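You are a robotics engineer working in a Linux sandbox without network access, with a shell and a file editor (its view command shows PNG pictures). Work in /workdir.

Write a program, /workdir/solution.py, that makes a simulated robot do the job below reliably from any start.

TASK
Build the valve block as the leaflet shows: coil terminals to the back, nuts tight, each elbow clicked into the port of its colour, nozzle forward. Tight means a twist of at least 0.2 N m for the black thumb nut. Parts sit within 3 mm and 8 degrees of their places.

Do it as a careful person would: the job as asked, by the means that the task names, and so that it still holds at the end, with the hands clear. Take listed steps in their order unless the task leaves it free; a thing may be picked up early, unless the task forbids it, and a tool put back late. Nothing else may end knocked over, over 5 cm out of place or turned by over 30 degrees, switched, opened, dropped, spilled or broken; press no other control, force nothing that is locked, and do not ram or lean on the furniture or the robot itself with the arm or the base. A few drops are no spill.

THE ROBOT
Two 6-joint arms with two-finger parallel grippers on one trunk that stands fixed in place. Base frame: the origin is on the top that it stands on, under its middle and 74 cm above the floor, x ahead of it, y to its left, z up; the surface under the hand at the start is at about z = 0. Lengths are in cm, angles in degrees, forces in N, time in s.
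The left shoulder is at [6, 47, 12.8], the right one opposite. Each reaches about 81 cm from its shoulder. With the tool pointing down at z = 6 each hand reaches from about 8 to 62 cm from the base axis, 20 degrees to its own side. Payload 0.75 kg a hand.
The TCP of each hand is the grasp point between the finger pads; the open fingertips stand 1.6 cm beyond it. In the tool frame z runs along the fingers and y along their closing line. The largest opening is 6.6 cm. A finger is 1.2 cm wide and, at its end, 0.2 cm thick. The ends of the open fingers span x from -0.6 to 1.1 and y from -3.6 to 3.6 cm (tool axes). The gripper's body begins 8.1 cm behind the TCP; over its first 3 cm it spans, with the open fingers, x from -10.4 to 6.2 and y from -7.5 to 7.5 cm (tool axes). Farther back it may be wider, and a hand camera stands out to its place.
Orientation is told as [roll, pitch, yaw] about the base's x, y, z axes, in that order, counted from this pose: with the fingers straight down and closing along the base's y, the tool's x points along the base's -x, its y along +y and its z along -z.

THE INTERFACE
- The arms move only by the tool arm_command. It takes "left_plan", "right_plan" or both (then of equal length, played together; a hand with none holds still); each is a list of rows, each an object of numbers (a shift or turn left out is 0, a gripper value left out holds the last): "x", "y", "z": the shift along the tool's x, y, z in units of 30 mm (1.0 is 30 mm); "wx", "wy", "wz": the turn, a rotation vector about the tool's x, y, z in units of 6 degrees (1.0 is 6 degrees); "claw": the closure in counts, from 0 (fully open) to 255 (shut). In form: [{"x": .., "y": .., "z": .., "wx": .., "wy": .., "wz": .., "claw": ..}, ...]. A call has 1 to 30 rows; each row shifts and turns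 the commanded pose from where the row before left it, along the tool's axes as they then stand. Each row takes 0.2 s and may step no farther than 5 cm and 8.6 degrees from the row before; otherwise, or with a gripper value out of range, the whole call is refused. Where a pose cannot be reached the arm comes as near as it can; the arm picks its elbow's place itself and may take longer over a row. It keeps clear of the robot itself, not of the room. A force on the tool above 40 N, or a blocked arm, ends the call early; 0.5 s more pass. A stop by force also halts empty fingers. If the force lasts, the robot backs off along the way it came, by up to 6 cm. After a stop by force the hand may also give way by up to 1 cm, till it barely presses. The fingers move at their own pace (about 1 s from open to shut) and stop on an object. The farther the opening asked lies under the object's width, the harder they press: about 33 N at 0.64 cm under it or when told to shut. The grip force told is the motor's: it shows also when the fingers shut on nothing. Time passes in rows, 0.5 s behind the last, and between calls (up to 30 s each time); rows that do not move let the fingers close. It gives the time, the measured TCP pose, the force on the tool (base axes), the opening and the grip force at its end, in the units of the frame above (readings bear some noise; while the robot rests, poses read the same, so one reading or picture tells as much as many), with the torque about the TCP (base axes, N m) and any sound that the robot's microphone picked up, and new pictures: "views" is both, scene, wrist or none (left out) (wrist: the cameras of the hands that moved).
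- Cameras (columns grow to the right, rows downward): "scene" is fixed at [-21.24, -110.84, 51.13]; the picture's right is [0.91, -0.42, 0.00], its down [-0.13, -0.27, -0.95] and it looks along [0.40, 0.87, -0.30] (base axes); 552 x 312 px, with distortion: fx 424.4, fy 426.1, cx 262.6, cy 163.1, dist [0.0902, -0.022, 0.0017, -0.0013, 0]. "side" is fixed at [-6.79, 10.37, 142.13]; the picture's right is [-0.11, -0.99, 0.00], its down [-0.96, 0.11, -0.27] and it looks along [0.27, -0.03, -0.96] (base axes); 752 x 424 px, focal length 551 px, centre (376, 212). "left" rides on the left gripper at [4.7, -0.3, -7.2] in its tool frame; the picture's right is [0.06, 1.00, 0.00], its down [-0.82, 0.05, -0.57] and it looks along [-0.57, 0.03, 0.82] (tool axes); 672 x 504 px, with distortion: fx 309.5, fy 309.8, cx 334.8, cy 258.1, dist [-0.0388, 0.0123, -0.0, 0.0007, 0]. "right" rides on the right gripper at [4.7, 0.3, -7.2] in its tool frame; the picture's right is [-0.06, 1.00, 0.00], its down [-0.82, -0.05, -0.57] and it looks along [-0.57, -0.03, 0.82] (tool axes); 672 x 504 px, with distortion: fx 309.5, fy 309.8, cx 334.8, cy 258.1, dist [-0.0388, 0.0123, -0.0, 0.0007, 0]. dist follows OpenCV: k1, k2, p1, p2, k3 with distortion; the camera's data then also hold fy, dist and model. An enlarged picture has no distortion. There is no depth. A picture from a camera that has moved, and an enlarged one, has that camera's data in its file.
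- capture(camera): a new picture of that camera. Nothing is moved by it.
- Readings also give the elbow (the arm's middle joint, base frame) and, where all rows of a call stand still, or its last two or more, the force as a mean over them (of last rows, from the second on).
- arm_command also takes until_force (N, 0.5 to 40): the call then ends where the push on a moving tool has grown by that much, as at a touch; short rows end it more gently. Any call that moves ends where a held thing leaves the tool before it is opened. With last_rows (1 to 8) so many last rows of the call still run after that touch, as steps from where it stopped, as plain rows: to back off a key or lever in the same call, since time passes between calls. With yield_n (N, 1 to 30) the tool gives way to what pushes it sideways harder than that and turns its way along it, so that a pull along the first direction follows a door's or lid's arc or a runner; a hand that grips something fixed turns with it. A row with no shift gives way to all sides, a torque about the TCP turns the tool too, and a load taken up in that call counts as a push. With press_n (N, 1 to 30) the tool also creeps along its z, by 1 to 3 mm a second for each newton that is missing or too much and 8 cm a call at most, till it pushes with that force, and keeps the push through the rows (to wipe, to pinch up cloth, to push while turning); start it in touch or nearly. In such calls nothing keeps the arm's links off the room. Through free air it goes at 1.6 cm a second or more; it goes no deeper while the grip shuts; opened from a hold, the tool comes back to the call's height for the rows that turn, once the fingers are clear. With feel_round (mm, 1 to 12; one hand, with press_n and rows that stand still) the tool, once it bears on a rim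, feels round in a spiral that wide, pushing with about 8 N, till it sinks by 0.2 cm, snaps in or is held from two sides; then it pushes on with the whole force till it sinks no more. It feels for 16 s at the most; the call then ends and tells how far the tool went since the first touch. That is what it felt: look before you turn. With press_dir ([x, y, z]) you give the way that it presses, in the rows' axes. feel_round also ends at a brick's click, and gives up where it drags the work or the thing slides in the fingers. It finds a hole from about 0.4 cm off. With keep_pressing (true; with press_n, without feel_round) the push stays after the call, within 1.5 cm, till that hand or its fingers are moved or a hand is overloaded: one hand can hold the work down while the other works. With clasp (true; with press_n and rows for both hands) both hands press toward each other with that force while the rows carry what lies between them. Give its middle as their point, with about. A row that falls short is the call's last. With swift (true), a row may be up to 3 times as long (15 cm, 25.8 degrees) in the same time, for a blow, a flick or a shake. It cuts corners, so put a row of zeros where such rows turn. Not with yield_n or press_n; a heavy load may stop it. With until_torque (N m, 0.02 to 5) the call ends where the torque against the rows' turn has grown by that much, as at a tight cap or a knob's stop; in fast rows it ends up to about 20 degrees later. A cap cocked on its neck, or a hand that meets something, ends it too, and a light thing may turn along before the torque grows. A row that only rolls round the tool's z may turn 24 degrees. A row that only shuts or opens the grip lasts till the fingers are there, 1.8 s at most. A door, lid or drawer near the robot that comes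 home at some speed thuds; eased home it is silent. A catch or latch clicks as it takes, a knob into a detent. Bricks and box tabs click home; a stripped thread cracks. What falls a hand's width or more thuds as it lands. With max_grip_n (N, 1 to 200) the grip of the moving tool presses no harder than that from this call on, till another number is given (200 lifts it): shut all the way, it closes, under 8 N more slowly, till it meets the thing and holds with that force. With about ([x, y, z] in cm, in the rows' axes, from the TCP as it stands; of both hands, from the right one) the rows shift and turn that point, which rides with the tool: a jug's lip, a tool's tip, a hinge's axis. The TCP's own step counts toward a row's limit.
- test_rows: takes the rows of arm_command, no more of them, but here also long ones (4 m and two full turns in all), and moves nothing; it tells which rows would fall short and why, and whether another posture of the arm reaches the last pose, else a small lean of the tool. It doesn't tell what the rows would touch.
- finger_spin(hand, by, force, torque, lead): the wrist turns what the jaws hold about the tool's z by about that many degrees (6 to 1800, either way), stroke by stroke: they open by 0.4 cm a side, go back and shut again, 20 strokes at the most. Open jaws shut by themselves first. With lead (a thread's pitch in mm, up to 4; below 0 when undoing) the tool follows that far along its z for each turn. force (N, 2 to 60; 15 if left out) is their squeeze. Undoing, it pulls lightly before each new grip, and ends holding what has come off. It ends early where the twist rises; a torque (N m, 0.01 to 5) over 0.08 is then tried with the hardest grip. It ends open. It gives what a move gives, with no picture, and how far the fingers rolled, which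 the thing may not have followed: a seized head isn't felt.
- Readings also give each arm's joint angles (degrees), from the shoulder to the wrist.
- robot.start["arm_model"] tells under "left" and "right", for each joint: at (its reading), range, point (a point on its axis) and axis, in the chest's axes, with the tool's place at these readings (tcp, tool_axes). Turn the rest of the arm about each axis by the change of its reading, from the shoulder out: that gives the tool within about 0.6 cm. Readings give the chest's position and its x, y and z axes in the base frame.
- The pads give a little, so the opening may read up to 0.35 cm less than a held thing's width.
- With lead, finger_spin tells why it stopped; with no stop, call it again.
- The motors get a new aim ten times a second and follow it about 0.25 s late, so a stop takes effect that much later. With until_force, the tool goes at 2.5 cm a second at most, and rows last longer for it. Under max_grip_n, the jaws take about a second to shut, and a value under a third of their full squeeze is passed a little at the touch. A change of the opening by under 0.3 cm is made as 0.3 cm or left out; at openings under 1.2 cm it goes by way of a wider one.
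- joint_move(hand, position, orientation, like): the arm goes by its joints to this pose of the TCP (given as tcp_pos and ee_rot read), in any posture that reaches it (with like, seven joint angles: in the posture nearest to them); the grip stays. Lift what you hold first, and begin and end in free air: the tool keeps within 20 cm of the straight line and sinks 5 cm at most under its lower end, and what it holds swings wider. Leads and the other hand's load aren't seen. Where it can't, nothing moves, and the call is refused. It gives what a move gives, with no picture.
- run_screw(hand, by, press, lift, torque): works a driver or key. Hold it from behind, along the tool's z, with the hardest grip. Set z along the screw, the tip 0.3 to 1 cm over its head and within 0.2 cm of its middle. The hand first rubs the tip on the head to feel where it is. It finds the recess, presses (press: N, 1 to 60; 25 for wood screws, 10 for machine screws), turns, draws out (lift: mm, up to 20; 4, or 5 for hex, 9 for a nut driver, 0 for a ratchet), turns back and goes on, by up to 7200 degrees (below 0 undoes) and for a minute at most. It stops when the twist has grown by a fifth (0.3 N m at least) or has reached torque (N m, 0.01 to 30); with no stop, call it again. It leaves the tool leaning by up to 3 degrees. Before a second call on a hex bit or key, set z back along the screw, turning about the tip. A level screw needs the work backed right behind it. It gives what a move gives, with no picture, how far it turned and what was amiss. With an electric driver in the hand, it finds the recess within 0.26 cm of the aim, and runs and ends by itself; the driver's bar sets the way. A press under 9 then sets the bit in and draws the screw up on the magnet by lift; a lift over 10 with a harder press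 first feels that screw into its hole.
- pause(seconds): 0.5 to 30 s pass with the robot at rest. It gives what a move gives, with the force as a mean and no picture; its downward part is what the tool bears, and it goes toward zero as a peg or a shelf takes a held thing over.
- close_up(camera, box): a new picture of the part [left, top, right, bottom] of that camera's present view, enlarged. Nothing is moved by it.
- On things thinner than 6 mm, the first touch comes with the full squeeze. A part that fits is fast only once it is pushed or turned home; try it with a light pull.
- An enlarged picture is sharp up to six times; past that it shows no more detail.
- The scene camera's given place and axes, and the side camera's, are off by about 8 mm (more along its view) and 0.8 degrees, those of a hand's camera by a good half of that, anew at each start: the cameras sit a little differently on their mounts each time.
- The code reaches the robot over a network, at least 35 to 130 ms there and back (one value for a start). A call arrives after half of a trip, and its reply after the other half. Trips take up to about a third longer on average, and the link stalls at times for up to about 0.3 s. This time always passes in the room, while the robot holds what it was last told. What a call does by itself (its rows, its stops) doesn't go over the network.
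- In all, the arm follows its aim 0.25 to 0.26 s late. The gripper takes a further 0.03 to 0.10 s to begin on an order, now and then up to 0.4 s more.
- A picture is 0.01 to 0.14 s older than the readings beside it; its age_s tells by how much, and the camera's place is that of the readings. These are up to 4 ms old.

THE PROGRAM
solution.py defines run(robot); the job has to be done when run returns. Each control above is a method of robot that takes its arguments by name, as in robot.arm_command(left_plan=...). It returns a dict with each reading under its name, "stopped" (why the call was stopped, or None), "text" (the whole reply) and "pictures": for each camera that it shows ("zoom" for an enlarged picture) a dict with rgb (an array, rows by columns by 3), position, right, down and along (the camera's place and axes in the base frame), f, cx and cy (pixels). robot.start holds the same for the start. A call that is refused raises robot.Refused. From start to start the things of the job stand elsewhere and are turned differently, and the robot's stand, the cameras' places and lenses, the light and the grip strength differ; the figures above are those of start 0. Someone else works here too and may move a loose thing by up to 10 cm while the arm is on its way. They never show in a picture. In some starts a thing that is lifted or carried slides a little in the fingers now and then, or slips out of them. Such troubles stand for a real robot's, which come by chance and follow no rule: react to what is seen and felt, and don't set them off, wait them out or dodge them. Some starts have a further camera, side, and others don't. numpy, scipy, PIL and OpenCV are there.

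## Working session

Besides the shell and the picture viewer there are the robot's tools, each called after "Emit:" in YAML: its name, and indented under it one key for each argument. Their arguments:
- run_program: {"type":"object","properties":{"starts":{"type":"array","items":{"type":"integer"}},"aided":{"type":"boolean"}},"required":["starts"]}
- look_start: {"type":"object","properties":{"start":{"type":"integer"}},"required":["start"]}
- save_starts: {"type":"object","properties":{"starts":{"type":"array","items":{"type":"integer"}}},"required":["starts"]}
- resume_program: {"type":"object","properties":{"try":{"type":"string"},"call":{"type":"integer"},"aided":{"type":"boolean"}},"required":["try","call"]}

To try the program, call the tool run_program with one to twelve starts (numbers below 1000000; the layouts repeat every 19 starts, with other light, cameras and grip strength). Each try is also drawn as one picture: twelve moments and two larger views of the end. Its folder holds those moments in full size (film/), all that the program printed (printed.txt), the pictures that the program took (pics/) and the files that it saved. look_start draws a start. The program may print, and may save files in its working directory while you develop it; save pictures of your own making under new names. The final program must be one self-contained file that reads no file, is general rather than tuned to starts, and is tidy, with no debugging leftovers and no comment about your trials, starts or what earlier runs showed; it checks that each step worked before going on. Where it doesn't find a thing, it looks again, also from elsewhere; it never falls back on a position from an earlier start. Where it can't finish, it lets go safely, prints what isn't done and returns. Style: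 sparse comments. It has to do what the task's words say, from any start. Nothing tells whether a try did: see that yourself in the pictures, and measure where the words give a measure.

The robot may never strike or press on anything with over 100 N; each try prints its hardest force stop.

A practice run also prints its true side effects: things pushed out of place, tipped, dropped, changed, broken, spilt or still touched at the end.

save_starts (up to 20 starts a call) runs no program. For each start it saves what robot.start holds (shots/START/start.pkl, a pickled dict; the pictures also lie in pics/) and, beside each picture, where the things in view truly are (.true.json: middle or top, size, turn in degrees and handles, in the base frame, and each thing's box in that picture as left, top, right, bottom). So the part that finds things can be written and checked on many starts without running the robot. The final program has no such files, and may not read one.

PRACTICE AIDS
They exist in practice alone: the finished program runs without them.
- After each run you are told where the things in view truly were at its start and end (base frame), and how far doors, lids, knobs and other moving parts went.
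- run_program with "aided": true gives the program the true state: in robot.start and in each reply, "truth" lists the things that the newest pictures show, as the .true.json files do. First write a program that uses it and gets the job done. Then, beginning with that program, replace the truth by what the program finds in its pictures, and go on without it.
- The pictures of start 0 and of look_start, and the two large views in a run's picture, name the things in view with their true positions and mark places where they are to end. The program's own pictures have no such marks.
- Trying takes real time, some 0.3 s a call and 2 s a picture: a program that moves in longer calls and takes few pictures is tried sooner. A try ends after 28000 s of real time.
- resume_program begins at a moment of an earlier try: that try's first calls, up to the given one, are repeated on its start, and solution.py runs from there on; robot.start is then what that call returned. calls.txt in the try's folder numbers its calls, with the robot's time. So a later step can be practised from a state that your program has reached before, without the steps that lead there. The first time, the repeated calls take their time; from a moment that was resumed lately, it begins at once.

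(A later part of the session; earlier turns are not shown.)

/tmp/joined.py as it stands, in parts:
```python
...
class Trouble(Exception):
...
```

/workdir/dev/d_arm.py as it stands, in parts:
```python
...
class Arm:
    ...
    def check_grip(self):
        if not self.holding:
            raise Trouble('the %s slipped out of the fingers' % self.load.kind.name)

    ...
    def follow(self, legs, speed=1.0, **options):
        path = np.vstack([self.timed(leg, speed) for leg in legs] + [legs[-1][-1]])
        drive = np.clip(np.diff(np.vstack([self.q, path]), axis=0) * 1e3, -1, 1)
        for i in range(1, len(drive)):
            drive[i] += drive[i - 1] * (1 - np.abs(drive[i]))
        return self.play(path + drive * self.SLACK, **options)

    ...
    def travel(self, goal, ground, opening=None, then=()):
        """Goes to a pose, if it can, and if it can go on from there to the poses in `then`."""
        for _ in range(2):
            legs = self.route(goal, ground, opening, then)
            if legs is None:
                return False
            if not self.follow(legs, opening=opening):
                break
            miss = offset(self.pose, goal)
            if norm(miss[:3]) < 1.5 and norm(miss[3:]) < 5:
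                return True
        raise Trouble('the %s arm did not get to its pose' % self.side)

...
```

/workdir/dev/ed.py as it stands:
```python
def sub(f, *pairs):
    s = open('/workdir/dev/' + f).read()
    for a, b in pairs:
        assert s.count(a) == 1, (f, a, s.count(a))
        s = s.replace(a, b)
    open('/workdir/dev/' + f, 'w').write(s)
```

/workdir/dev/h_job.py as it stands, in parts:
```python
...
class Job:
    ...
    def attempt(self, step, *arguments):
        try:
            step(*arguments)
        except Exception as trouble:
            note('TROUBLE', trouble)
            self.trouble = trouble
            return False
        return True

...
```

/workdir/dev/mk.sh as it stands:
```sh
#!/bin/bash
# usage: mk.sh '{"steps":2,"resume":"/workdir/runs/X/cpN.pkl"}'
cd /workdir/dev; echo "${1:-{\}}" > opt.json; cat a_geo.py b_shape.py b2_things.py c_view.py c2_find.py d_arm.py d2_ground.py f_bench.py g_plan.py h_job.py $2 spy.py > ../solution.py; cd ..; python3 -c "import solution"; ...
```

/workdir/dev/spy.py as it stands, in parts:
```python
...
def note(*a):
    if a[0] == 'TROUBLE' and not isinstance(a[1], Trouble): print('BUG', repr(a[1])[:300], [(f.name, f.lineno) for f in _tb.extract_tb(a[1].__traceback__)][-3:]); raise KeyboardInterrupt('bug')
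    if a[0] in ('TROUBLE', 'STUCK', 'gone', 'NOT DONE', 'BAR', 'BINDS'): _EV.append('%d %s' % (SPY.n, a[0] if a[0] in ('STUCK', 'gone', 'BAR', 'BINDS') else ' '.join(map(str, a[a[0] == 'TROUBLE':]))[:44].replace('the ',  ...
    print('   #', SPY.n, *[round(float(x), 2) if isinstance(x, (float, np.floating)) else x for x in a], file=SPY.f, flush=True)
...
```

Emit:
run_program:
  starts: [300,301,302,303,304,305,306,307,308,309,310,311]

```text
start 300: the program ran to its end; ended at 1513 s after 962 calls; force stops 0; side effects: none; picture: runs/070_start300/film.png
truly, at the start (base frame, cm): valve plunger middle [17.6, 27.1, 1.4], turned -7.0 degrees; valve coil middle [35.4, 9.6, 1.4], turned 160.0 degrees; valve plunger middle [27.6, 33.4, 1.4], turned 138.0 degrees; valve coil middle [35.5, 15.4, 1.4], turned 8.0 degrees; valve plunger middle [28.0, 44.8, 1.4], turned 132.0 degrees; valve coil middle [28.4, 20.8, 1.4], turned 4.0 degrees; valve plunger middle [4.8, 10.0, 1.4], turned -45.0 degrees; valve coil middle [26.4, 28.2, 1.4], turned 143.0 degrees; clamp bar middle [12.0, 10.3, 0.5], turned -92.0 degrees; red hose elbow middle [36.6, -20.4, 0.8], turned 35.0 degrees; yellow hose elbow middle [34.2, -3.7, 0.8], turned -54.0 degrees; green hose elbow middle [35.1, -10.9, 0.8], turned 96.0 degrees; blue hose elbow middle [38.1, -29.8, 0.8], turned -120.0 degrees; black thumb nut middle [9.9, -6.8, 0.8], turned 139.0 degrees; black thumb nut middle [19.7, -12.4, 0.8], turned 163.0 degrees; air manifold middle [26.4, 5.0, 4.6], turned -90.0 degrees
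truly, at the end (base frame, cm): valve coil middle [27.1, 11.0, 4.4], turned -90.0 degrees; valve plunger middle [26.9, 3.0, 4.4], turned 129.0 degrees; valve coil middle [27.1, -1.1, 4.4], turned -90.0 degrees; valve plunger middle [26.9, -1.0, 4.4], turned 128.0 degrees; valve coil middle [27.1, 3.0, 4.4], turned -87.0 degrees; valve coil middle [27.1, 7.0, 4.4], turned -90.0 degrees; clamp bar middle [26.8, 4.9, 6.2], turned -90.0 degrees; red hose elbow middle [22.8, 11.0, 3.3], turned -91.0 degrees; yellow hose elbow middle [22.8, 7.0, 3.3], turned -90.0 degrees; green hose elbow middle [22.8, 3.0, 3.3], turned -90.0 degrees; blue hose elbow middle [22.8, -1.0, 3.3], turned -90.0 degrees; black thumb nut middle [26.9, -4.6, 7.5], turned 141.0 degrees; black thumb nut middle [26.9, 14.6, 7.4], turned 110.0 degrees; hex bolt middle [46.5, -46.7, 0.9], turned -89.0 degrees; parts bin middle [50.0, -50.0, 4.3], turned -88.0 degrees; hex bolt middle [51.0, -46.6, 0.9], turned -89.0 degrees
The valve block is built.

start 301: the program ran to its end; ended at 1376 s after 831 calls; force stops 0; side effects: none; picture: runs/070_start301/film.png
truly, at the start (base frame, cm): valve plunger middle [37.0, 40.2, 1.4], turned -171.0 degrees; valve coil middle [46.0, 17.4, 1.4], turned -151.0 degrees; valve plunger middle [44.6, 1.7, 1.4], turned 127.0 degrees; valve coil middle [47.4, 33.7, 1.4], turned -107.0 degrees; valve plunger middle [39.9, 36.0, 1.4], turned -128.0 degrees; valve coil middle [26.6, 31.0, 1.4], turned 82.0 degrees; valve plunger middle [28.1, 23.6, 1.4], turned -89.0 degrees; valve coil middle [28.0, 41.3, 1.4], turned 174.0 degrees; clamp bar middle [24.4, 4.2, 0.5], turned -113.0 degrees; red hose elbow middle [54.5, -32.9, 0.8],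 turned -141.0 degrees; yellow hose elbow middle [35.1, -12.3, 0.8], turned 112.0 degrees; green hose elbow middle [41.7, -29.1, 2.2], turned -90.0 degrees; blue hose elbow middle [41.7, -20.3, 2.2], turned -90.0 degrees; black thumb nut middle [28.7, -17.3, 0.8], turned 112.0 degrees; black thumb nut middle [21.6, -29.4, 0.8], turned 15.0 degrees; air manifold middle [36.4, 5.0, 4.6], turned -90.0 degrees
truly, at the end (base frame, cm): valve coil middle [37.2, 7.0, 4.4], turned -90.0 degrees; valve coil middle [37.2, -0.9, 4.4], turned -90.0 degrees; valve coil middle [37.2, 3.0, 4.4], turned -93.0 degrees; valve coil middle [37.2, 11.0, 4.4], turned -90.0 degrees; clamp bar middle [36.9, 5.0, 6.2], turned -90.0 degrees; red hose elbow middle [32.8, 11.0, 3.3], turned -90.0 degrees; yellow hose elbow middle [32.8, 7.0, 3.3], turned -90.0 degrees; green hose elbow middle [32.8, 3.0, 3.3], turned -90.0 degrees; blue hose elbow middle [32.8, -1.0, 3.3], turned -91.0 degrees; black thumb nut middle [36.9, 14.6, 7.4], turned 19.0 degrees; black thumb nut middle [36.9, -4.6, 7.5], turned 4.0 degrees; hex bolt middle [56.5, -46.7, 0.9], turned -89.0 degrees; air manifold middle [36.4, 5.0, 4.6], turned -90.0 degrees; air fitting middle [53.2, 57.2, 1.2], turned -94.0 degrees
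The valve block is built.

start 302: the program ran to its end; ended at 1415 s after 870 calls; force stops 0; side effects: none; picture: runs/070_start302/film.png
truly, at the start (base frame, cm): valve plunger middle [22.1, 24.0, 1.4], turned -155.0 degrees; valve coil middle [17.7, 19.5, 1.4], turned 103.0 degrees; valve plunger middle [25.3, 21.6, 1.4], turned -151.0 degrees; valve coil middle [21.2, 31.4, 1.4], turned -85.0 degrees; valve plunger middle [9.1, 31.1, 1.4], turned 173.0 degrees; valve coil middle [4.7, 19.2, 1.4], turned -149.0 degrees; valve plunger middle [51.3, 38.0, 1.4], turned -59.0 degrees; valve coil middle [20.3, 37.2, 1.4], turned -28.0 degrees; clamp bar middle [0.0, -15.6, 0.5], turned -34.0 degrees; red hose elbow middle [27.0, -14.8, 0.8], turned 168.0 degrees; yellow hose elbow middle [46.7, -19.9, 0.8], turned -81.0 degrees; green hose elbow middle [25.2, -28.5, 0.8], turned -123.0 degrees; blue hose elbow middle [31.7, -20.3, 2.2], turned -90.0 degrees; black thumb nut middle [26.1, -22.3, 0.8], turned -52.0 degrees; black thumb nut middle [21.1, -41.5, 0.8], turned -174.0 degrees; air manifold middle [26.4, 5.0, 4.6], turned -90.0 degrees
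truly, at the end (base frame, cm): valve plunger middle [26.9, 3.0, 4.4], turned -122.0 degrees; valve coil middle [27.1, 3.0, 4.4], turned -91.0 degrees; valve plunger middle [26.9, 7.0, 4.4], turned -118.0 degrees; valve coil middle [27.2, 11.0, 4.4], turned -90.0 degrees; valve plunger middle [26.9, 11.0, 4.4], turned -167.0 degrees; valve coil middle [27.1, -1.0, 4.4], turned -91.0 degrees; valve coil middle [27.1, 7.0, 4.4], turned -91.0 degrees; clamp bar middle [26.9, 5.0, 6.2], turned -90.0 degrees; red hose elbow middle [22.8, 11.0, 3.3], turned -90.0 degrees; yellow hose elbow middle [22.8, 7.0, 3.3], turned -90.0 degrees; green hose elbow middle [22.8, 3.0, 3.3], turned -90.0 degrees; blue hose elbow middle [22.8, -1.0, 3.3], turned -90.0 degrees; black thumb nut middle [26.9, -4.6, 7.5], turned -69.0 degrees; black thumb nut middle [26.9, 14.6, 7.4], turned -172.0 degrees; hex bolt middle [46.5, -46.7, 0.9], turned -89.0 degrees; air fitting middle [43.2, 57.2, 1.2], turned -94.0 degrees
The valve block is built.

start 303: the program ran to its end; ended at 1480 s after 945 calls; force stops 0; side effects: none; picture: runs/070_start303/film.png
truly, at the start (base frame, cm): valve plunger middle [10.5, 20.3, 1.4], turned -61.0 degrees; valve coil middle [19.5, 21.9, 1.4], turned 44.0 degrees; valve plunger middle [28.7, 11.3, 1.4], turned 133.0 degrees; valve coil middle [39.7, 27.6, 1.4], turned -136.0 degrees; valve plunger middle [23.5, 35.2, 1.4], turned 153.0 degrees; valve coil middle [4.5, 12.2, 1.4], turned -140.0 degrees; valve plunger middle [29.5, -6.3, 1.4], turned -28.0 degrees; valve coil middle [12.2, 31.6, 1.4], turned -138.0 degrees; clamp bar middle [8.0, -5.1, 0.5], turned -87.0 degrees; red hose elbow middle [26.2, -17.4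, 1.3], turned 163.0 degrees; yellow hose elbow middle [29.4, -11.8, 0.8], turned 5.0 degrees; green hose elbow middle [35.8, -26.0, 0.8], turned 5.0 degrees; blue hose elbow middle [20.9, -24.2, 0.8], turned -69.0 degrees; black thumb nut middle [13.7, -0.8, 0.8], turned 53.0 degrees; black thumb nut middle [12.2, -28.9, 0.8], turned 102.0 degrees; leaflet middle [44.5, 1.2, 13.3], turned -89.0 degrees
truly, at the end (base frame, cm): valve plunger middle [21.9, 6.0, 4.4], turned -101.0 degrees; valve coil middle [22.2, 2.0, 4.4], turned -90.0 degrees; valve plunger middle [21.9, -2.0, 4.4], turned -137.0 degrees; valve coil middle [22.2, -2.0, 4.4], turned -90.0 degrees; valve plunger middle [21.9, 2.0, 4.4], turned 169.0 degrees; valve coil middle [22.2, -6.0, 4.4], turned -91.0 degrees; valve plunger middle [21.9, -6.0, 4.4], turned -146.0 degrees; valve coil middle [22.2, 6.0, 4.4], turned -90.0 degrees; clamp bar middle [21.9, 0.0, 6.2], turned -90.0 degrees; red hose elbow middle [17.8, 6.0, 3.3], turned -90.0 degrees; yellow hose elbow middle [17.8, 2.0, 3.3], turned -90.0 degrees; green hose elbow middle [17.8, -2.0, 3.3], turned -90.0 degrees; blue hose elbow middle [17.8, -6.0, 3.3], turned -90.0 degrees; black thumb nut middle [21.9, -9.6, 7.5], turned 85.0 degrees; black thumb nut middle [21.9, 9.6, 7.4], turned -167.0 degrees; hex bolt middle [41.5, -51.7, 0.9], turned -89.0 degrees
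The valve block is built.

start 304: the program ran to its end; ended at 1435 s after 893 calls; force stops 0; side effects: none; picture: runs/070_start304/film.png
truly, at the start (base frame, cm): valve plunger middle [29.2, 14.9, 1.4], turned 38.0 degrees; valve coil middle [49.2, -6.2, 1.4], turned -152.0 degrees; valve plunger middle [48.5, 14.1, 1.4], turned -91.0 degrees; valve coil middle [55.4, 30.0, 1.4], turned 125.0 degrees; valve plunger middle [29.8, 37.2, 1.4], turned -23.0 degrees; valve coil middle [35.8, 22.6, 1.4], turned -157.0 degrees; valve plunger middle [17.1, 24.6, 1.4], turned 27.0 degrees; valve coil middle [38.7, 38.6, 1.4], turned -12.0 degrees; clamp bar middle [30.1, -8.4, 0.5], turned -101.0 degrees; red hose elbow middle [62.5, -23.8, 0.8], turned 105.0 degrees; yellow hose elbow middle [57.6, -23.6, 0.8], turned 4.0 degrees; green hose elbow middle [49.3, -12.8, 0.8], turned -136.0 degrees; blue hose elbow middle [53.6, -31.9, 0.8], turned -179.0 degrees; black thumb nut middle [49.4, 7.1, 0.8], turned -166.0 degrees; black thumb nut middle [40.1, -23.9, 0.8], turned -166.0 degrees; air manifold middle [41.4, 0.0, 4.6], turned -90.0 degrees
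truly, at the end (base frame, cm): valve coil middle [42.2, -2.0, 4.4], turned -90.0 degrees; valve coil middle [42.2, -6.0, 4.4], turned -90.0 degrees; valve coil middle [42.2, 5.9, 4.4], turned -90.0 degrees; valve coil middle [42.2, 2.0, 4.4], turned -89.0 degrees; clamp bar middle [41.9, 0.0, 6.2], turned -90.0 degrees; red hose elbow middle [37.8, 6.0, 3.3], turned -90.0 degrees; yellow hose elbow middle [37.8, 2.0, 3.3], turned -89.0 degrees; green hose elbow middle [37.8, -2.0, 3.3], turned -90.0 degrees; blue hose elbow middle [37.8, -6.0, 3.3], turned -90.0 degrees; black thumb nut middle [41.9, 9.6, 7.4], turned -161.0 degrees; black thumb nut middle [41.9, -9.6, 7.5], turned -176.0 degrees
The valve block is built.

start 305: the program ran to its end; ended at 1312 s after 824 calls; force stops 0; side effects: none; picture: runs/070_start305/film.png
truly, at the start (base frame, cm): valve plunger middle [26.5, 33.8, 1.4], turned -108.0 degrees; valve coil middle [25.3, 18.4, 1.4], turned -55.0 degrees; valve plunger middle [30.5, 39.3, 1.4], turned 126.0 degrees; valve coil middle [31.3, 15.9, 1.4], turned -78.0 degrees; valve plunger middle [15.7, 8.2, 1.4], turned 39.0 degrees; valve coil middle [23.6, 27.7, 1.4], turned 110.0 degrees; valve plunger middle [21.3, 22.9, 1.4], turned 137.0 degrees; valve coil middle [12.1, 33.2, 1.4], turned 133.0 degrees; clamp bar middle [21.4, -1.9, 0.5], turned -97.0 degrees; red hose elbow middle [50.0, -24.5, 0.8], turned -163.0 degrees; yellow hose elbow middle [28.2, -18.5, 0.8], turned 64.0 degrees; green hose elbow middle [29.3, -39.4, 0.8], turned 141.0 degrees; blue hose elbow middle [46.0, -31.2, 0.8], turned 111.0 degrees; black thumb nut middle [31.2, -26.2, 0.8], turned -132.0 degrees; black thumb nut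 middle [23.0, -22.1, 0.8], turned -179.0 degrees; air manifold middle [31.4, 0.0, 4.6], turned -90.0 degrees
truly, at the end (base frame, cm): valve coil middle [32.1, -6.0, 4.4], turned -92.0 degrees; valve coil middle [32.1, -2.1, 4.4], turned -90.0 degrees; valve plunger middle [31.9, 6.0, 4.4], turned 117.0 degrees; valve coil middle [32.1, 1.9, 4.4], turned -90.0 degrees; valve plunger middle [31.9, 2.0, 4.4], turned 175.0 degrees; valve coil middle [32.1, 6.0, 4.4], turned -90.0 degrees; clamp bar middle [31.8, 0.0, 6.2], turned -90.0 degrees; red hose elbow middle [27.8, 6.0, 3.3], turned -90.0 degrees; yellow hose elbow middle [27.8, 2.0, 3.3], turned -90.0 degrees; green hose elbow middle [27.8, -2.0, 3.3], turned -90.0 degrees; blue hose elbow middle [27.8, -6.0, 3.3], turned -90.0 degrees; black thumb nut middle [31.9, -9.6, 7.5], turned -141.0 degrees; black thumb nut middle [31.9, 9.6, 7.4], turned -23.0 degrees; air fitting middle [48.2, 52.2, 1.2], turned -94.0 degrees; hex bolt middle [51.5, -51.7, 0.9], turned -89.0 degrees; hex bolt middle [56.0, -51.6, 0.9], turned -89.0 degrees
The valve block is built.

start 306: the program ran to its end; ended at 1578 s after 1001 calls; force stops 0; side effects: none; picture: runs/070_start306/film.png
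truly, at the start (base frame, cm): valve plunger middle [24.6, 10.4, 1.4], turned 168.0 degrees; valve coil middle [34.9, -11.0, 1.4], turned -54.0 degrees; valve plunger middle [20.2, 16.3, 1.4], turned 32.0 degrees; valve coil middle [9.2, 16.4, 1.4], turned -28.0 degrees; valve plunger middle [49.2, 13.3, 1.4], turned 25.0 degrees; valve coil middle [21.9, 5.6, 1.4], turned -63.0 degrees; valve plunger middle [13.7, 12.9, 1.4], turned -172.0 degrees; valve coil middle [18.2, 32.0, 1.4], turned -63.0 degrees; clamp bar middle [15.5, -14.6, 0.5], turned -103.0 degrees; red hose elbow middle [29.2, -55.3, 0.8], turned -174.0 degrees; yellow hose elbow middle [34.5, -20.7, 0.8], turned 69.0 degrees; green hose elbow middle [20.4, -52.2, 0.8], turned 118.0 degrees; blue hose elbow middle [41.4, -37.6, 0.8], turned 42.0 degrees; black thumb nut middle [2.1, -11.4, 0.8], turned 26.0 degrees; black thumb nut middle [21.8, -32.4, 0.8], turned 87.0 degrees; air manifold middle [26.4, -10.0, 4.6], turned -90.0 degrees
truly, at the end (base frame, cm): valve coil middle [27.1, -8.0, 4.4], turned -90.0 degrees; valve coil middle [27.1, -16.0, 4.4], turned -90.0 degrees; valve coil middle [27.1, -12.0, 4.4], turned -88.0 degrees; valve coil middle [27.2, -4.0, 4.4], turned -90.0 degrees; clamp bar middle [26.8, -10.0, 6.2], turned -90.0 degrees; red hose elbow middle [22.8, -4.0, 3.3], turned -90.0 degrees; yellow hose elbow middle [22.8, -8.0, 3.3], turned -90.0 degrees; green hose elbow middle [22.8, -12.0, 3.3], turned -90.0 degrees; blue hose elbow middle [22.8, -16.0, 3.3], turned -91.0 degrees; black thumb nut middle [26.9, -0.4, 7.4], turned -64.0 degrees; black thumb nut middle [26.9, -19.6, 7.5], turned 86.0 degrees; air fitting middle [43.2, 42.2, 1.2], turned -94.0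 degrees; parts bin middle [50.0, 45.0, 4.3], turned -92.0 degrees; air manifold middle [26.3, -10.0, 4.6], turned -90.0 degrees; air fitting middle [49.2, 48.2, 1.2], turned -95.0 degrees; air fitting middle [54.9, 41.7, 1.2], turned -91.0 degrees
The valve block is built.

start 307: the program ran to its end; ended at 1342 s after 834 calls; force stops 0; side effects: none; picture: runs/070_start307/film.png
truly, at the start (base frame, cm): valve plunger middle [42.4, 28.8, 1.4], turned -81.0 degrees; valve coil middle [49.4, 19.6, 1.4], turned -127.0 degrees; valve plunger middle [53.3, 41.0, 1.4], turned -23.0 degrees; valve coil middle [38.6, 34.8, 1.4], turned -4.0 degrees; valve plunger middle [31.3, 29.0, 1.4], turned 172.0 degrees; valve coil middle [38.1, 27.2, 1.4], turned 130.0 degrees; valve plunger middle [17.5, 18.5, 1.4], turned -102.0 degrees; valve coil middle [27.9, 36.9, 1.4], turned -19.0 degrees; clamp bar middle [27.4, 13.6, 0.5], turned -108.0 degrees; red hose elbow middle [43.6, -34.1, 0.8], turned 86.0 degrees; yellow hose elbow middle [30.8, -19.8, 0.8], turned 28.0 degrees; green hose elbow middle [53.1, -20.9, 0.8], turned -142.0 degrees; blue hose elbow middle [39.2, -11.6, 0.8], turned -59.0 degrees; black thumb nut middle [23.6, -2.1, 0.8], turned -142.0 degrees; black thumb nut middle [38.6, -19.1, 0.8], turned -71.0 degrees; air manifold middle [41.4, 10.0, 4.6], turned -90.0 degrees
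truly, at the end (base frame, cm): valve plunger middle [41.9, 8.0, 4.4], turned -101.0 degrees; valve coil middle [42.2, 12.0, 4.4], turned -90.0 degrees; valve coil middle [42.1, 16.0, 4.4], turned -90.0 degrees; valve plunger middle [41.9, 16.0, 4.4], turned -175.0 degrees; valve coil middle [42.1, 4.0, 4.4], turned -92.0 degrees; valve plunger middle [41.9, 12.0, 4.4], turned -48.0 degrees; valve coil middle [42.2, 8.0, 4.4], turned -89.0 degrees; clamp bar middle [41.9, 10.0, 6.2], turned -90.0 degrees; red hose elbow middle [37.8, 16.0, 3.3], turned -90.0 degrees; yellow hose elbow middle [37.8, 12.0, 3.3], turned -90.0 degrees; green hose elbow middle [37.8, 8.0, 3.3], turned -90.0 degrees; blue hose elbow middle [37.8, 4.0, 3.3], turned -90.0 degrees; black thumb nut middle [41.9, 19.6, 7.4], turned 106.0 degrees; black thumb nut middle [41.9, 0.4, 7.5], turned -82.0 degrees; air manifold middle [41.4, 10.0, 4.6], turned -90.0 degrees
The valve block is built.

start 308: the program ran to its end; ended at 1449 s after 921 calls; force stops 0; side effects: none; picture: runs/070_start308/film.png
truly, at the start (base frame, cm): valve plunger middle [34.8, 9.8, 1.4], turned 83.0 degrees; valve coil middle [26.6, 23.6, 1.4], turned 97.0 degrees; valve plunger middle [11.6, 32.5, 1.4], turned -173.0 degrees; valve coil middle [19.6, 34.2, 1.4], turned -79.0 degrees; valve plunger middle [27.2, 31.8, 1.4], turned 16.0 degrees; valve coil middle [7.9, 22.6, 1.4], turned -115.0 degrees; valve plunger middle [17.7, 17.5, 1.4], turned -168.0 degrees; valve coil middle [24.6, 41.2, 1.4], turned 16.0 degrees; clamp bar middle [10.3, 4.2, 0.5], turned -99.0 degrees; red hose elbow middle [25.0, -18.5, 0.8], turned -144.0 degrees; yellow hose elbow middle [38.8,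 -18.5, 0.8], turned 179.0 degrees; green hose elbow middle [44.4, -33.2, 0.8], turned -85.0 degrees; blue hose elbow middle [12.0, -21.6, 0.8], turned -47.0 degrees; black thumb nut middle [4.9, -15.0, 0.8], turned -147.0 degrees; black thumb nut middle [20.5, -12.3, 0.8], turned -59.0 degrees; air manifold middle [26.4, 5.0, 4.6], turned -90.0 degrees
truly, at the end (base frame, cm): valve plunger middle [26.9, 3.0, 4.4], turned 98.0 degrees; valve coil middle [27.2, 11.0, 4.4], turned -90.0 degrees; valve plunger middle [26.9, 11.1, 4.4], turned -124.0 degrees; valve coil middle [27.2, -1.0, 4.4], turned -90.0 degrees; valve plunger middle [26.9, -1.0, 4.4], turned 32.0 degrees; valve coil middle [27.1, 3.0, 4.4], turned -90.0 degrees; valve plunger middle [26.9, 7.0, 4.4], turned -121.0 degrees; valve coil middle [27.1, 7.0, 4.4], turned -90.0 degrees; clamp bar middle [26.8, 5.1, 6.2], turned 90.0 degrees; red hose elbow middle [22.8, 11.0, 3.3], turned -90.0 degrees; yellow hose elbow middle [22.8, 7.0, 3.3], turned -90.0 degrees; green hose elbow middle [22.8, 3.0, 3.3], turned -90.0 degrees; blue hose elbow middle [22.8, -1.0, 3.3], turned -90.0 degrees; black thumb nut middle [26.9, 14.6, 7.4], turned -21.0 degrees; black thumb nut middle [26.9, -4.6, 7.5], turned -156.0 degrees; hex bolt middle [46.5, -46.7, 0.9], turned -89.0 degrees
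The valve block is built.

start 309: the program ran to its end; ended at 1412 s after 875 calls; force stops 0; side effects: none; picture: runs/070_start309/film.png
truly, at the start (base frame, cm): valve plunger middle [39.7, 38.0, 1.4], turned 118.0 degrees; valve coil middle [17.7, 13.8, 1.4], turned 175.0 degrees; valve plunger middle [33.0, 18.8, 1.4], turned 83.0 degrees; valve coil middle [22.9, 20.9, 1.4], turned -107.0 degrees; valve plunger middle [44.3, 31.7, 1.4], turned 67.0 degrees; valve coil middle [13.0, 22.7, 1.4], turned -112.0 degrees; valve plunger middle [26.6, 26.7, 1.4], turned -78.0 degrees; valve coil middle [19.7, 35.6, 1.4], turned -82.0 degrees; clamp bar middle [35.2, 5.3, 0.5], turned -86.0 degrees; red hose elbow middle [38.7, -36.3, 0.8], turned 170.0 degrees; yellow hose elbow middle [42.9, -22.6, 0.8], turned 72.0 degrees; green hose elbow middle [32.5, -12.1, 1.0], turned 90.0 degrees; blue hose elbow middle [28.5, -25.8, 0.8], turned -34.0 degrees; black thumb nut middle [9.6, -1.7, 0.8], turned 81.0 degrees; black thumb nut middle [13.2, -19.8, 0.8], turned 85.0 degrees; air manifold middle [26.4, 5.0, 4.6], turned -90.0 degrees
truly, at the end (base frame, cm): valve plunger middle [26.9, 7.0, 4.4], turned 124.0 degrees; valve coil middle [27.2, 7.0, 4.4], turned -90.0 degrees; valve plunger middle [26.9, 11.0, 4.4], turned 124.0 degrees; valve coil middle [27.2, -1.0, 4.4], turned -90.0 degrees; valve plunger middle [26.9, 3.0, 4.4], turned -35.0 degrees; valve coil middle [27.1, 11.0, 4.4], turned -91.0 degrees; valve plunger middle [26.9, -1.0, 4.4], turned -31.0 degrees; valve coil middle [27.2, 3.0, 4.4], turned -90.0 degrees; clamp bar middle [26.9, 5.0, 6.2], turned -90.0 degrees; red hose elbow middle [22.8, 11.0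, 3.3], turned -90.0 degrees; yellow hose elbow middle [22.8, 7.0, 3.3], turned -90.0 degrees; green hose elbow middle [22.8, 3.0, 3.3], turned -89.0 degrees; blue hose elbow middle [22.8, -1.0, 3.3], turned -90.0 degrees; black thumb nut middle [26.9, 14.6, 7.4], turned -168.0 degrees; black thumb nut middle [26.9, -4.6, 7.5], turned 85.0 degrees; hex bolt middle [46.5, -46.7, 0.9], turned -89.0 degrees
The valve block is built.

start 310: the program ran to its end; ended at 1370 s after 885 calls; force stops 0; side effects: none; picture: runs/070_start310/film.png
truly, at the start (base frame, cm): valve plunger middle [17.5, 12.4, 1.4], turned -20.0 degrees; valve coil middle [14.1, 22.3, 1.4], turned 161.0 degrees; valve plunger middle [25.6, 40.1, 1.4], turned 142.0 degrees; valve coil middle [20.0, 36.4, 1.4], turned -105.0 degrees; valve plunger middle [34.4, -0.7, 1.4], turned -117.0 degrees; valve coil middle [5.7, 23.6, 1.4], turned -149.0 degrees; valve plunger middle [37.2, 18.3, 1.4], turned 13.0 degrees; valve coil middle [10.5, 33.5, 1.4], turned 5.0 degrees; clamp bar middle [10.8, 6.5, 0.5], turned 88.0 degrees; red hose elbow middle [46.7, -15.4, 0.8], turned 74.0 degrees; yellow hose elbow middle [39.0, -13.5, 0.8], turned 139.0 degrees; green hose elbow middle [28.6, -21.7, 0.8], turned -50.0 degrees; blue hose elbow middle [37.0, 7.3, 0.8], turned 55.0 degrees; black thumb nut middle [17.8, -2.3, 0.8], turned 51.0 degrees; black thumb nut middle [38.8, -27.1, 0.8], turned 104.0 degrees; air manifold middle [26.4, 10.0, 4.6], turned -90.0 degrees
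truly, at the end (base frame, cm): valve plunger middle [26.9, 16.0, 4.4], turned 46.0 degrees; valve coil middle [27.1, 12.0, 4.4], turned -90.0 degrees; valve plunger middle [26.9, 12.0, 4.4], turned 147.0 degrees; valve coil middle [27.1, 16.0, 4.4], turned -89.0 degrees; valve plunger middle [26.9, 4.0, 4.4], turned -78.0 degrees; valve coil middle [27.1, 4.0, 4.4], turned -90.0 degrees; valve plunger middle [26.9, 8.0, 4.4], turned -167.0 degrees; valve coil middle [27.1, 8.0, 4.4], turned -90.0 degrees; clamp bar middle [26.8, 10.0, 6.2], turned 90.0 degrees; red hose elbow middle [22.8, 16.0, 3.3], turned -91.0 degrees; yellow hose elbow middle [22.8, 12.0, 3.3], turned -91.0 degrees; green hose elbow middle [22.8, 8.0, 3.3], turned -90.0 degrees; blue hose elbow middle [22.8, 4.0, 3.3], turned -90.0 degrees; black thumb nut middle [26.9, 19.6, 7.4], turned -173.0 degrees; black thumb nut middle [26.9, 0.4, 7.5], turned 87.0 degrees; hex bolt middle [46.5, -41.7, 0.9], turned -89.0 degrees
The valve block is built.

start 311: the program ran to its end; ended at 1302 s after 849 calls; force stops 0; side effects: none; picture: runs/070_start311/film.png
truly, at the start (base frame, cm): valve plunger middle [43.6, 8.8, 1.4], turned -122.0 degrees; valve coil middle [42.9, -1.4, 1.4], turned -153.0 degrees; valve plunger middle [21.8, 25.5, 1.4], turned -55.0 degrees; valve coil middle [28.3, 20.1, 1.4], turned -168.0 degrees; valve plunger middle [22.5, 12.9, 1.4], turned -66.0 degrees; valve coil middle [12.6, 8.8, 1.4], turned -46.0 degrees; valve plunger middle [23.1, 7.6, 1.4], turned -22.0 degrees; valve coil middle [18.9, 34.1, 1.4], turned 19.0 degrees; clamp bar middle [19.0, -3.3, 0.5], turned -93.0 degrees; red hose elbow middle [10.9, -29.0, 0.8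], turned -144.0 degrees; yellow hose elbow middle [28.8, -36.7, 0.8], turned 16.0 degrees; green hose elbow middle [43.8, -35.9, 0.8], turned 144.0 degrees; blue hose elbow middle [25.2, -19.0, 0.8], turned -113.0 degrees; black thumb nut middle [32.7, -17.8, 0.8], turned -169.0 degrees; black thumb nut middle [24.1, -5.4, 0.8], turned 104.0 degrees; air manifold middle [31.4, 0.0, 4.6], turned -90.0 degrees
truly, at the end (base frame, cm): valve plunger middle [31.9, -6.0, 4.4], turned 124.0 degrees; valve coil middle [32.1, -2.0, 4.4], turned -93.0 degrees; valve plunger middle [31.9, -2.0, 4.4], turned 10.0 degrees; valve coil middle [32.1, 1.9, 4.4], turned -90.0 degrees; valve plunger middle [31.9, 6.0, 4.4], turned -27.0 degrees; valve coil middle [32.2, -6.0, 4.4], turned -90.0 degrees; valve plunger middle [31.9, 2.0, 4.4], turned 12.0 degrees; valve coil middle [32.1, 6.0, 4.4], turned -90.0 degrees; clamp bar middle [31.8, 0.0, 6.2], turned -90.0 degrees; red hose elbow middle [27.8, 6.0, 3.3], turned -90.0 degrees; yellow hose elbow middle [27.8, 2.0, 3.3], turned -90.0 degrees; green hose elbow middle [27.8, -2.0, 3.3], turned -90.0 degrees; blue hose elbow middle [27.8, -6.0, 3.3], turned -90.0 degrees; black thumb nut middle [31.9, 9.6, 7.4], turned 59.0 degrees; black thumb nut middle [31.9, -9.6, 7.5], turned 141.0 degrees; hex bolt middle [51.5, -51.7, 0.9], turned -89.0 degrees
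The valve block is built.
```

```bash
cd /workdir; ls runs/070_start301 runs/070_start301/film; ls runs/070_start301/pics | tail -5; head -5 runs/070_start301/calls.txt; cat runs/070_start301/printed.txt; cut -d' ' -f4- runs/070_start3*/calls.txt | sort | uniq -c; df -h /workdir | tail -1
```

```text
runs/070_start301:
calls.txt
film
film.png
pics
printed.txt
solution.py

runs/070_start301/film:
00_0s.png
01_38s.png
02_84s.png
03_162s.png
04_231s.png
05_322s.png
06_449s.png
07_622s.png
08_826s.png
09_1021s.png
10_1195s.png
11_1376s.png
881_left.png
884_left.json
884_left.png
887_left.json
887_left.png
1 1.3 s arm_command
2 3.3 s arm_command
3 3.5 s test_rows
4 7.3 s arm_command
5 7.5 s test_rows
The valve block is built.
   7210 arm_command
    909 capture
   1192 close_up
   1379 test_rows
/dev/vda        252G   33G   49G  40% /
```

View /workdir/runs/070_start304/film.png

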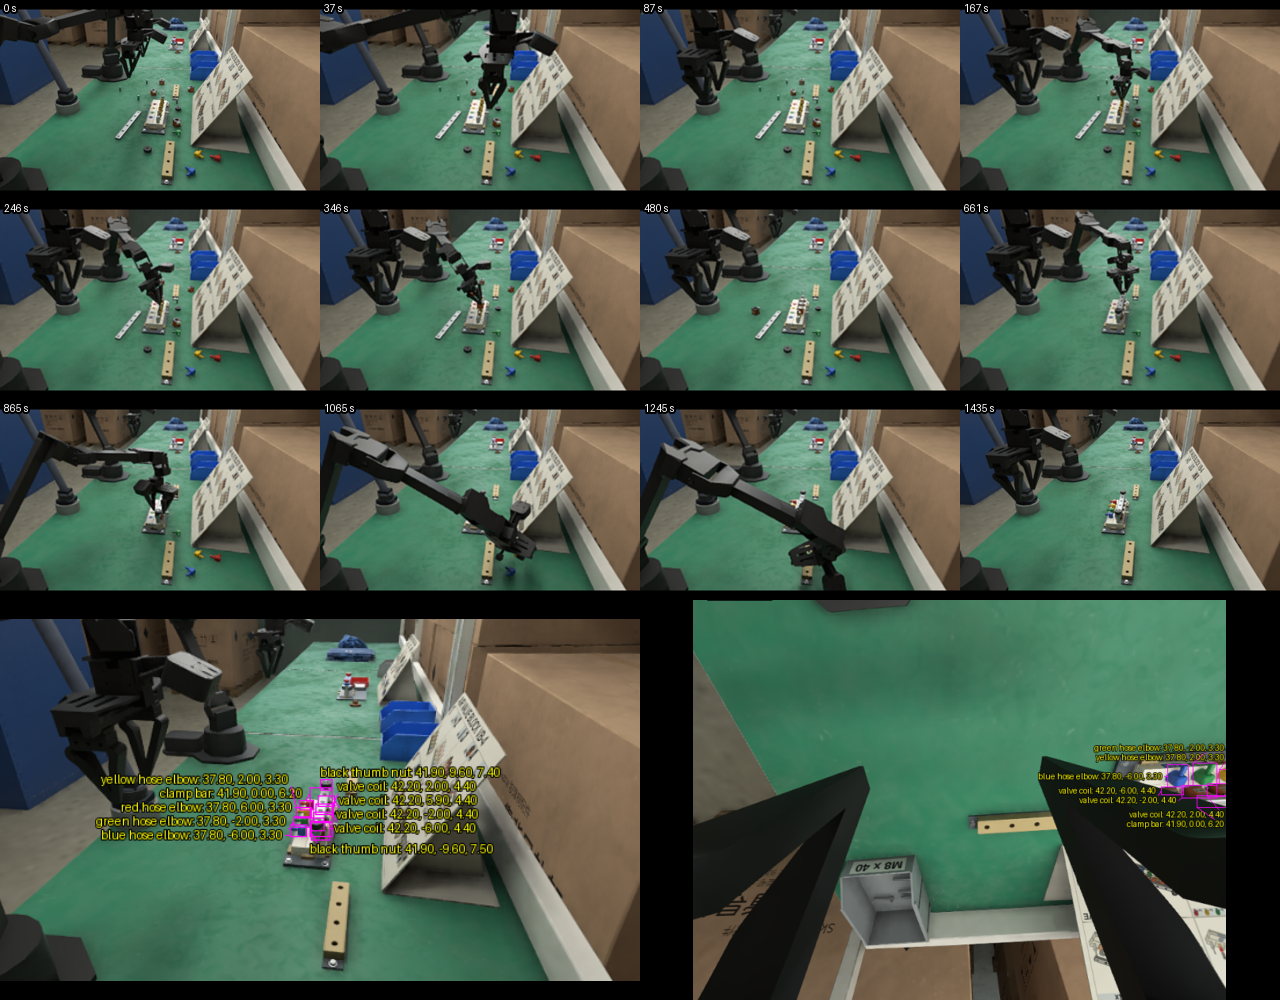

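```bash
cd /workdir; sed -n 1,175p solution.py; cat dev/strip.py; ls runs/070_start304/pics | wc -l;  ls runs/070_start304/pics | sort -n | tail -8
```

```text
"""Builds the air valve block with the two wrist cameras. Lengths are in cm, angles in degrees."""
import itertools
import re

import cv2
import numpy as np
from scipy.optimize import least_squares, lsq_linear
from scipy.spatial import ConvexHull
from scipy.spatial.transform import Rotation

DOWN = np.diag([-1.0, 1.0, -1.0])


class Trouble(Exception):
    pass


# ---------------------------------------------------------------- geometry

def turn(axis, deg):
    a = np.radians(np.asarray(deg, float))
    i, j = (axis + 1) % 3, (axis + 2) % 3
    R = np.zeros(a.shape + (3, 3))
    R[..., axis, axis] = 1
    R[..., i, i] = R[..., j, j] = np.cos(a)
    R[..., j, i], R[..., i, j] = np.sin(a), -np.sin(a)
    return R


def rx(deg):
    return turn(0, deg)


def ry(deg):
    return turn(1, deg)


def rz(deg):
    return turn(2, deg)


def rot(vec):
    return cv2.Rodrigues(np.radians(np.asarray(vec, float)))[0]


def rotvec(R):
    return np.degrees(Rotation.from_matrix(R).as_rotvec())


def frame(p=(0, 0, 0), R=np.eye(3)):
    p = np.asarray(p, float)
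    T = np.zeros(np.broadcast_shapes(p.shape[:-1], R.shape[:-2]) + (4, 4))
    T[..., :3, :3], T[..., :3, 3], T[..., 3, 3] = R, p, 1
    return T


def inv(T):
    R = np.swapaxes(T[..., :3, :3], -1, -2)
    return frame(-np.einsum('...ij,...j->...i', R, T[..., :3, 3]), R)


def at(T, P):
    return np.asarray(P, float) @ T[:3, :3].T + T[:3, 3]


def twist(d):
    return frame(d[:3], rot(d[3:6]))


def offset(A, B):
    D = inv(A) @ B
    return np.r_[D[:3, 3], rotvec(D[:3, :3])]


def drift(A, B, point):
    """How far a point that rides with the pose shifts in x and y, and how far the pose turns about the upright."""
    return np.r_[(at(B, point) - at(A, point))[:2], rotvec(B[:3, :3] @ A[:3, :3].T)[2]]


def raised(T, dz):
    return frame((0, 0, dz)) @ T


def heading(v):
    return np.degrees(np.arctan2(v[..., 1], v[..., 0]))


def wrap(deg):
    return (deg + 180) % 360 - 180


def norm(v):
    return np.linalg.norm(v, axis=-1)


def tool(p, yaw=0.0, pitch=0.0, roll=0.0):
    return frame(p, rz(yaw) @ ry(pitch) @ rx(roll) @ DOWN)


def between(A, B, t):
    return frame(A[:3, 3] + t * (B[:3, 3] - A[:3, 3]), A[:3, :3] @ rot(t * offset(A, B)[3:]))


class Chain:
    """Waist, shoulder, elbow and a three-axis wrist."""

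    def __init__(self, model, chest):
        pts = np.array(model['point']) + chest
        self.shoulder = pts[1]
        upper = pts[3] - pts[1]
        self.links = norm(upper), norm(pts[5] - pts[3]), norm(model['tcp'] + np.array(chest) - pts[5])
        self.crook = np.degrees(np.arctan2(norm(upper[:2]), upper[2])) - model['at'][1]
        self.limits = np.array(model['range'])[[0, 1, 3, 4, 5, 6]]

    def points(self, q):
        base = rz(q[..., 0])
        fore = base @ ry(q[..., 1] + q[..., 2])
        elbow = self.shoulder + self.links[0] * (base @ ry(q[..., 1] + self.crook))[..., 2]
        return elbow, elbow + self.links[1] * fore[..., 2], fore @ rz(q[..., 3]) @ ry(q[..., 4]) @ rz(q[..., 5])

    def fk(self, q):
        _, wrist, R = self.points(np.asarray(q, float))
        return frame(wrist + self.links[2] * R[..., 2], R)

    def ik(self, T):
        """Joint angles, and by how much the wrist lies inside the arm's reach."""
        a, b, c = self.links
        w = T[..., :3, 3] - c * T[..., :3, 2] - self.shoulder
        d = np.minimum(norm(w), a + b - 1e-6)
        bend = np.degrees(np.arccos(np.clip((d * d - a * a - b * b) / (2 * a * b), -1, 1)))
        upper = np.degrees(np.arctan2(norm(w[..., :2]), w[..., 2])
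                           - np.arccos(np.clip((d * d + a * a - b * b) / (2 * a * d), -1, 1)))
        W = np.swapaxes(rz(heading(w)) @ ry(upper + bend), -1, -2) @ T[..., :3, :3]
        wrist = np.degrees([np.arctan2(W[..., 1, 2], W[..., 0, 2]), np.arccos(np.clip(W[..., 2, 2], -1, 1)),
                            np.arctan2(W[..., 2, 1], -W[..., 2, 0])])
        return np.stack([heading(w), upper - self.crook, bend + self.crook, *wrist], -1), a + b - norm(w)


# ---------------------------------------------------------------- shapes

# How the logarithm of the colour changes on crossing an edge inward.
INK = {name: np.array(v) / max(norm(np.array(v, float)), 1) for name, v in dict(
    any=(0, 0, 0), dark=(-1, -1, -1), light=(1, 1, 1), grey=(2, -1, 0), orange=(1, 0, -1),
    red=(2, -1, -1), yellow=(1, 1, -2), green=(-1, 2, -1), blue=(-1, -1, 2)).items()}


class Solid:
    """A convex body."""

    def __init__(self, points, ink='any'):
        hull = ConvexHull(points)
        self.points, self.ink = hull.points[hull.vertices], ink
        self.planes = np.unique(hull.equations.round(4), axis=0)

    def hides(self, eye, P, grow, far=1):
        gap = -(self.planes[:, :3] @ eye + self.planes[:, 3] - grow)
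        rate = (P - eye) @ self.planes[:, :3].T
        t = gap / np.where(np.abs(rate) < 1e-9, 1e-9, rate)
        return np.where(rate < 0, t, 0).max(1) < np.where(rate >= 0, t, far).min(1).clip(max=far)

    def outline(self, eye):
        rays = self.points - eye
        ahead, across, _ = np.linalg.svd(rays.mean(0)[None])[2]
        flat = np.c_[rays @ across, rays @ np.cross(across, ahead)] / (rays @ ahead)[:, None]
        flat[:, 0] *= np.sign(ahead @ rays[0])
        return self.points[cv2.convexHull((flat * 500).astype(np.float32), returnPoints=False)[:, 0]]


def loop(centre, radius, n=32):
    return centre + np.reshape(radius, (-1, 1)) * rz(np.arange(n) * 360 / n)[..., 0]


def oblong(x, y, z, cut=0.0):
    corners = [(x[1], y[1] - cut), (x[1] - cut, y[1]), (x[0] + cut, y[1]), (x[0], y[1] - cut),
               (x[0], y[0] + cut), (x[0] + cut, y[0]), (x[1] - cut, y[0]), (x[1], y[0] + cut)]
import re, sys
src = ''.join(open('/workdir/dev/' + f).read() for f in 'a_geo.py b_shape.py b2_things.py c_view.py c2_find.py d_arm.py d2_ground.py f_bench.py g_plan.py h_job.py'.split())
out = [l for l in src.split('\n') if not re.match(r'\s*(note|show|checkpoint)\(', l) and not l.endswith('#D')]
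open(sys.argv[1], 'w').write('\n'.join(out))
366
938_right.json
938_right.png
943_left.json
943_left.png
946_left.json
946_left.png
949_left.json
949_left.png
```

```bash
cd /workdir/dev; cat > /tmp/e.py <<'EOF'
from ed import sub
sub('h_job.py', ("""            note('TROUBLE', trouble)
""", """            note('TROUBLE', trouble)
            print('Setback: %s.' % trouble)
"""))
sub('d_arm.py', ("""            if not self.follow(legs, opening=opening):
                break
""", """            if not self.follow(legs, opening=opening):
                self.check_grip()
                break
"""), ("""        if not self.holding:
            raise Trouble('the %s slipped""", """        if self.load and not self.holding:
            raise Trouble('the %s slipped"""))
EOF
PYTHONPATH=. python3 /tmp/e.py; ./mk.sh '{}'
```

```text
(no output)
```

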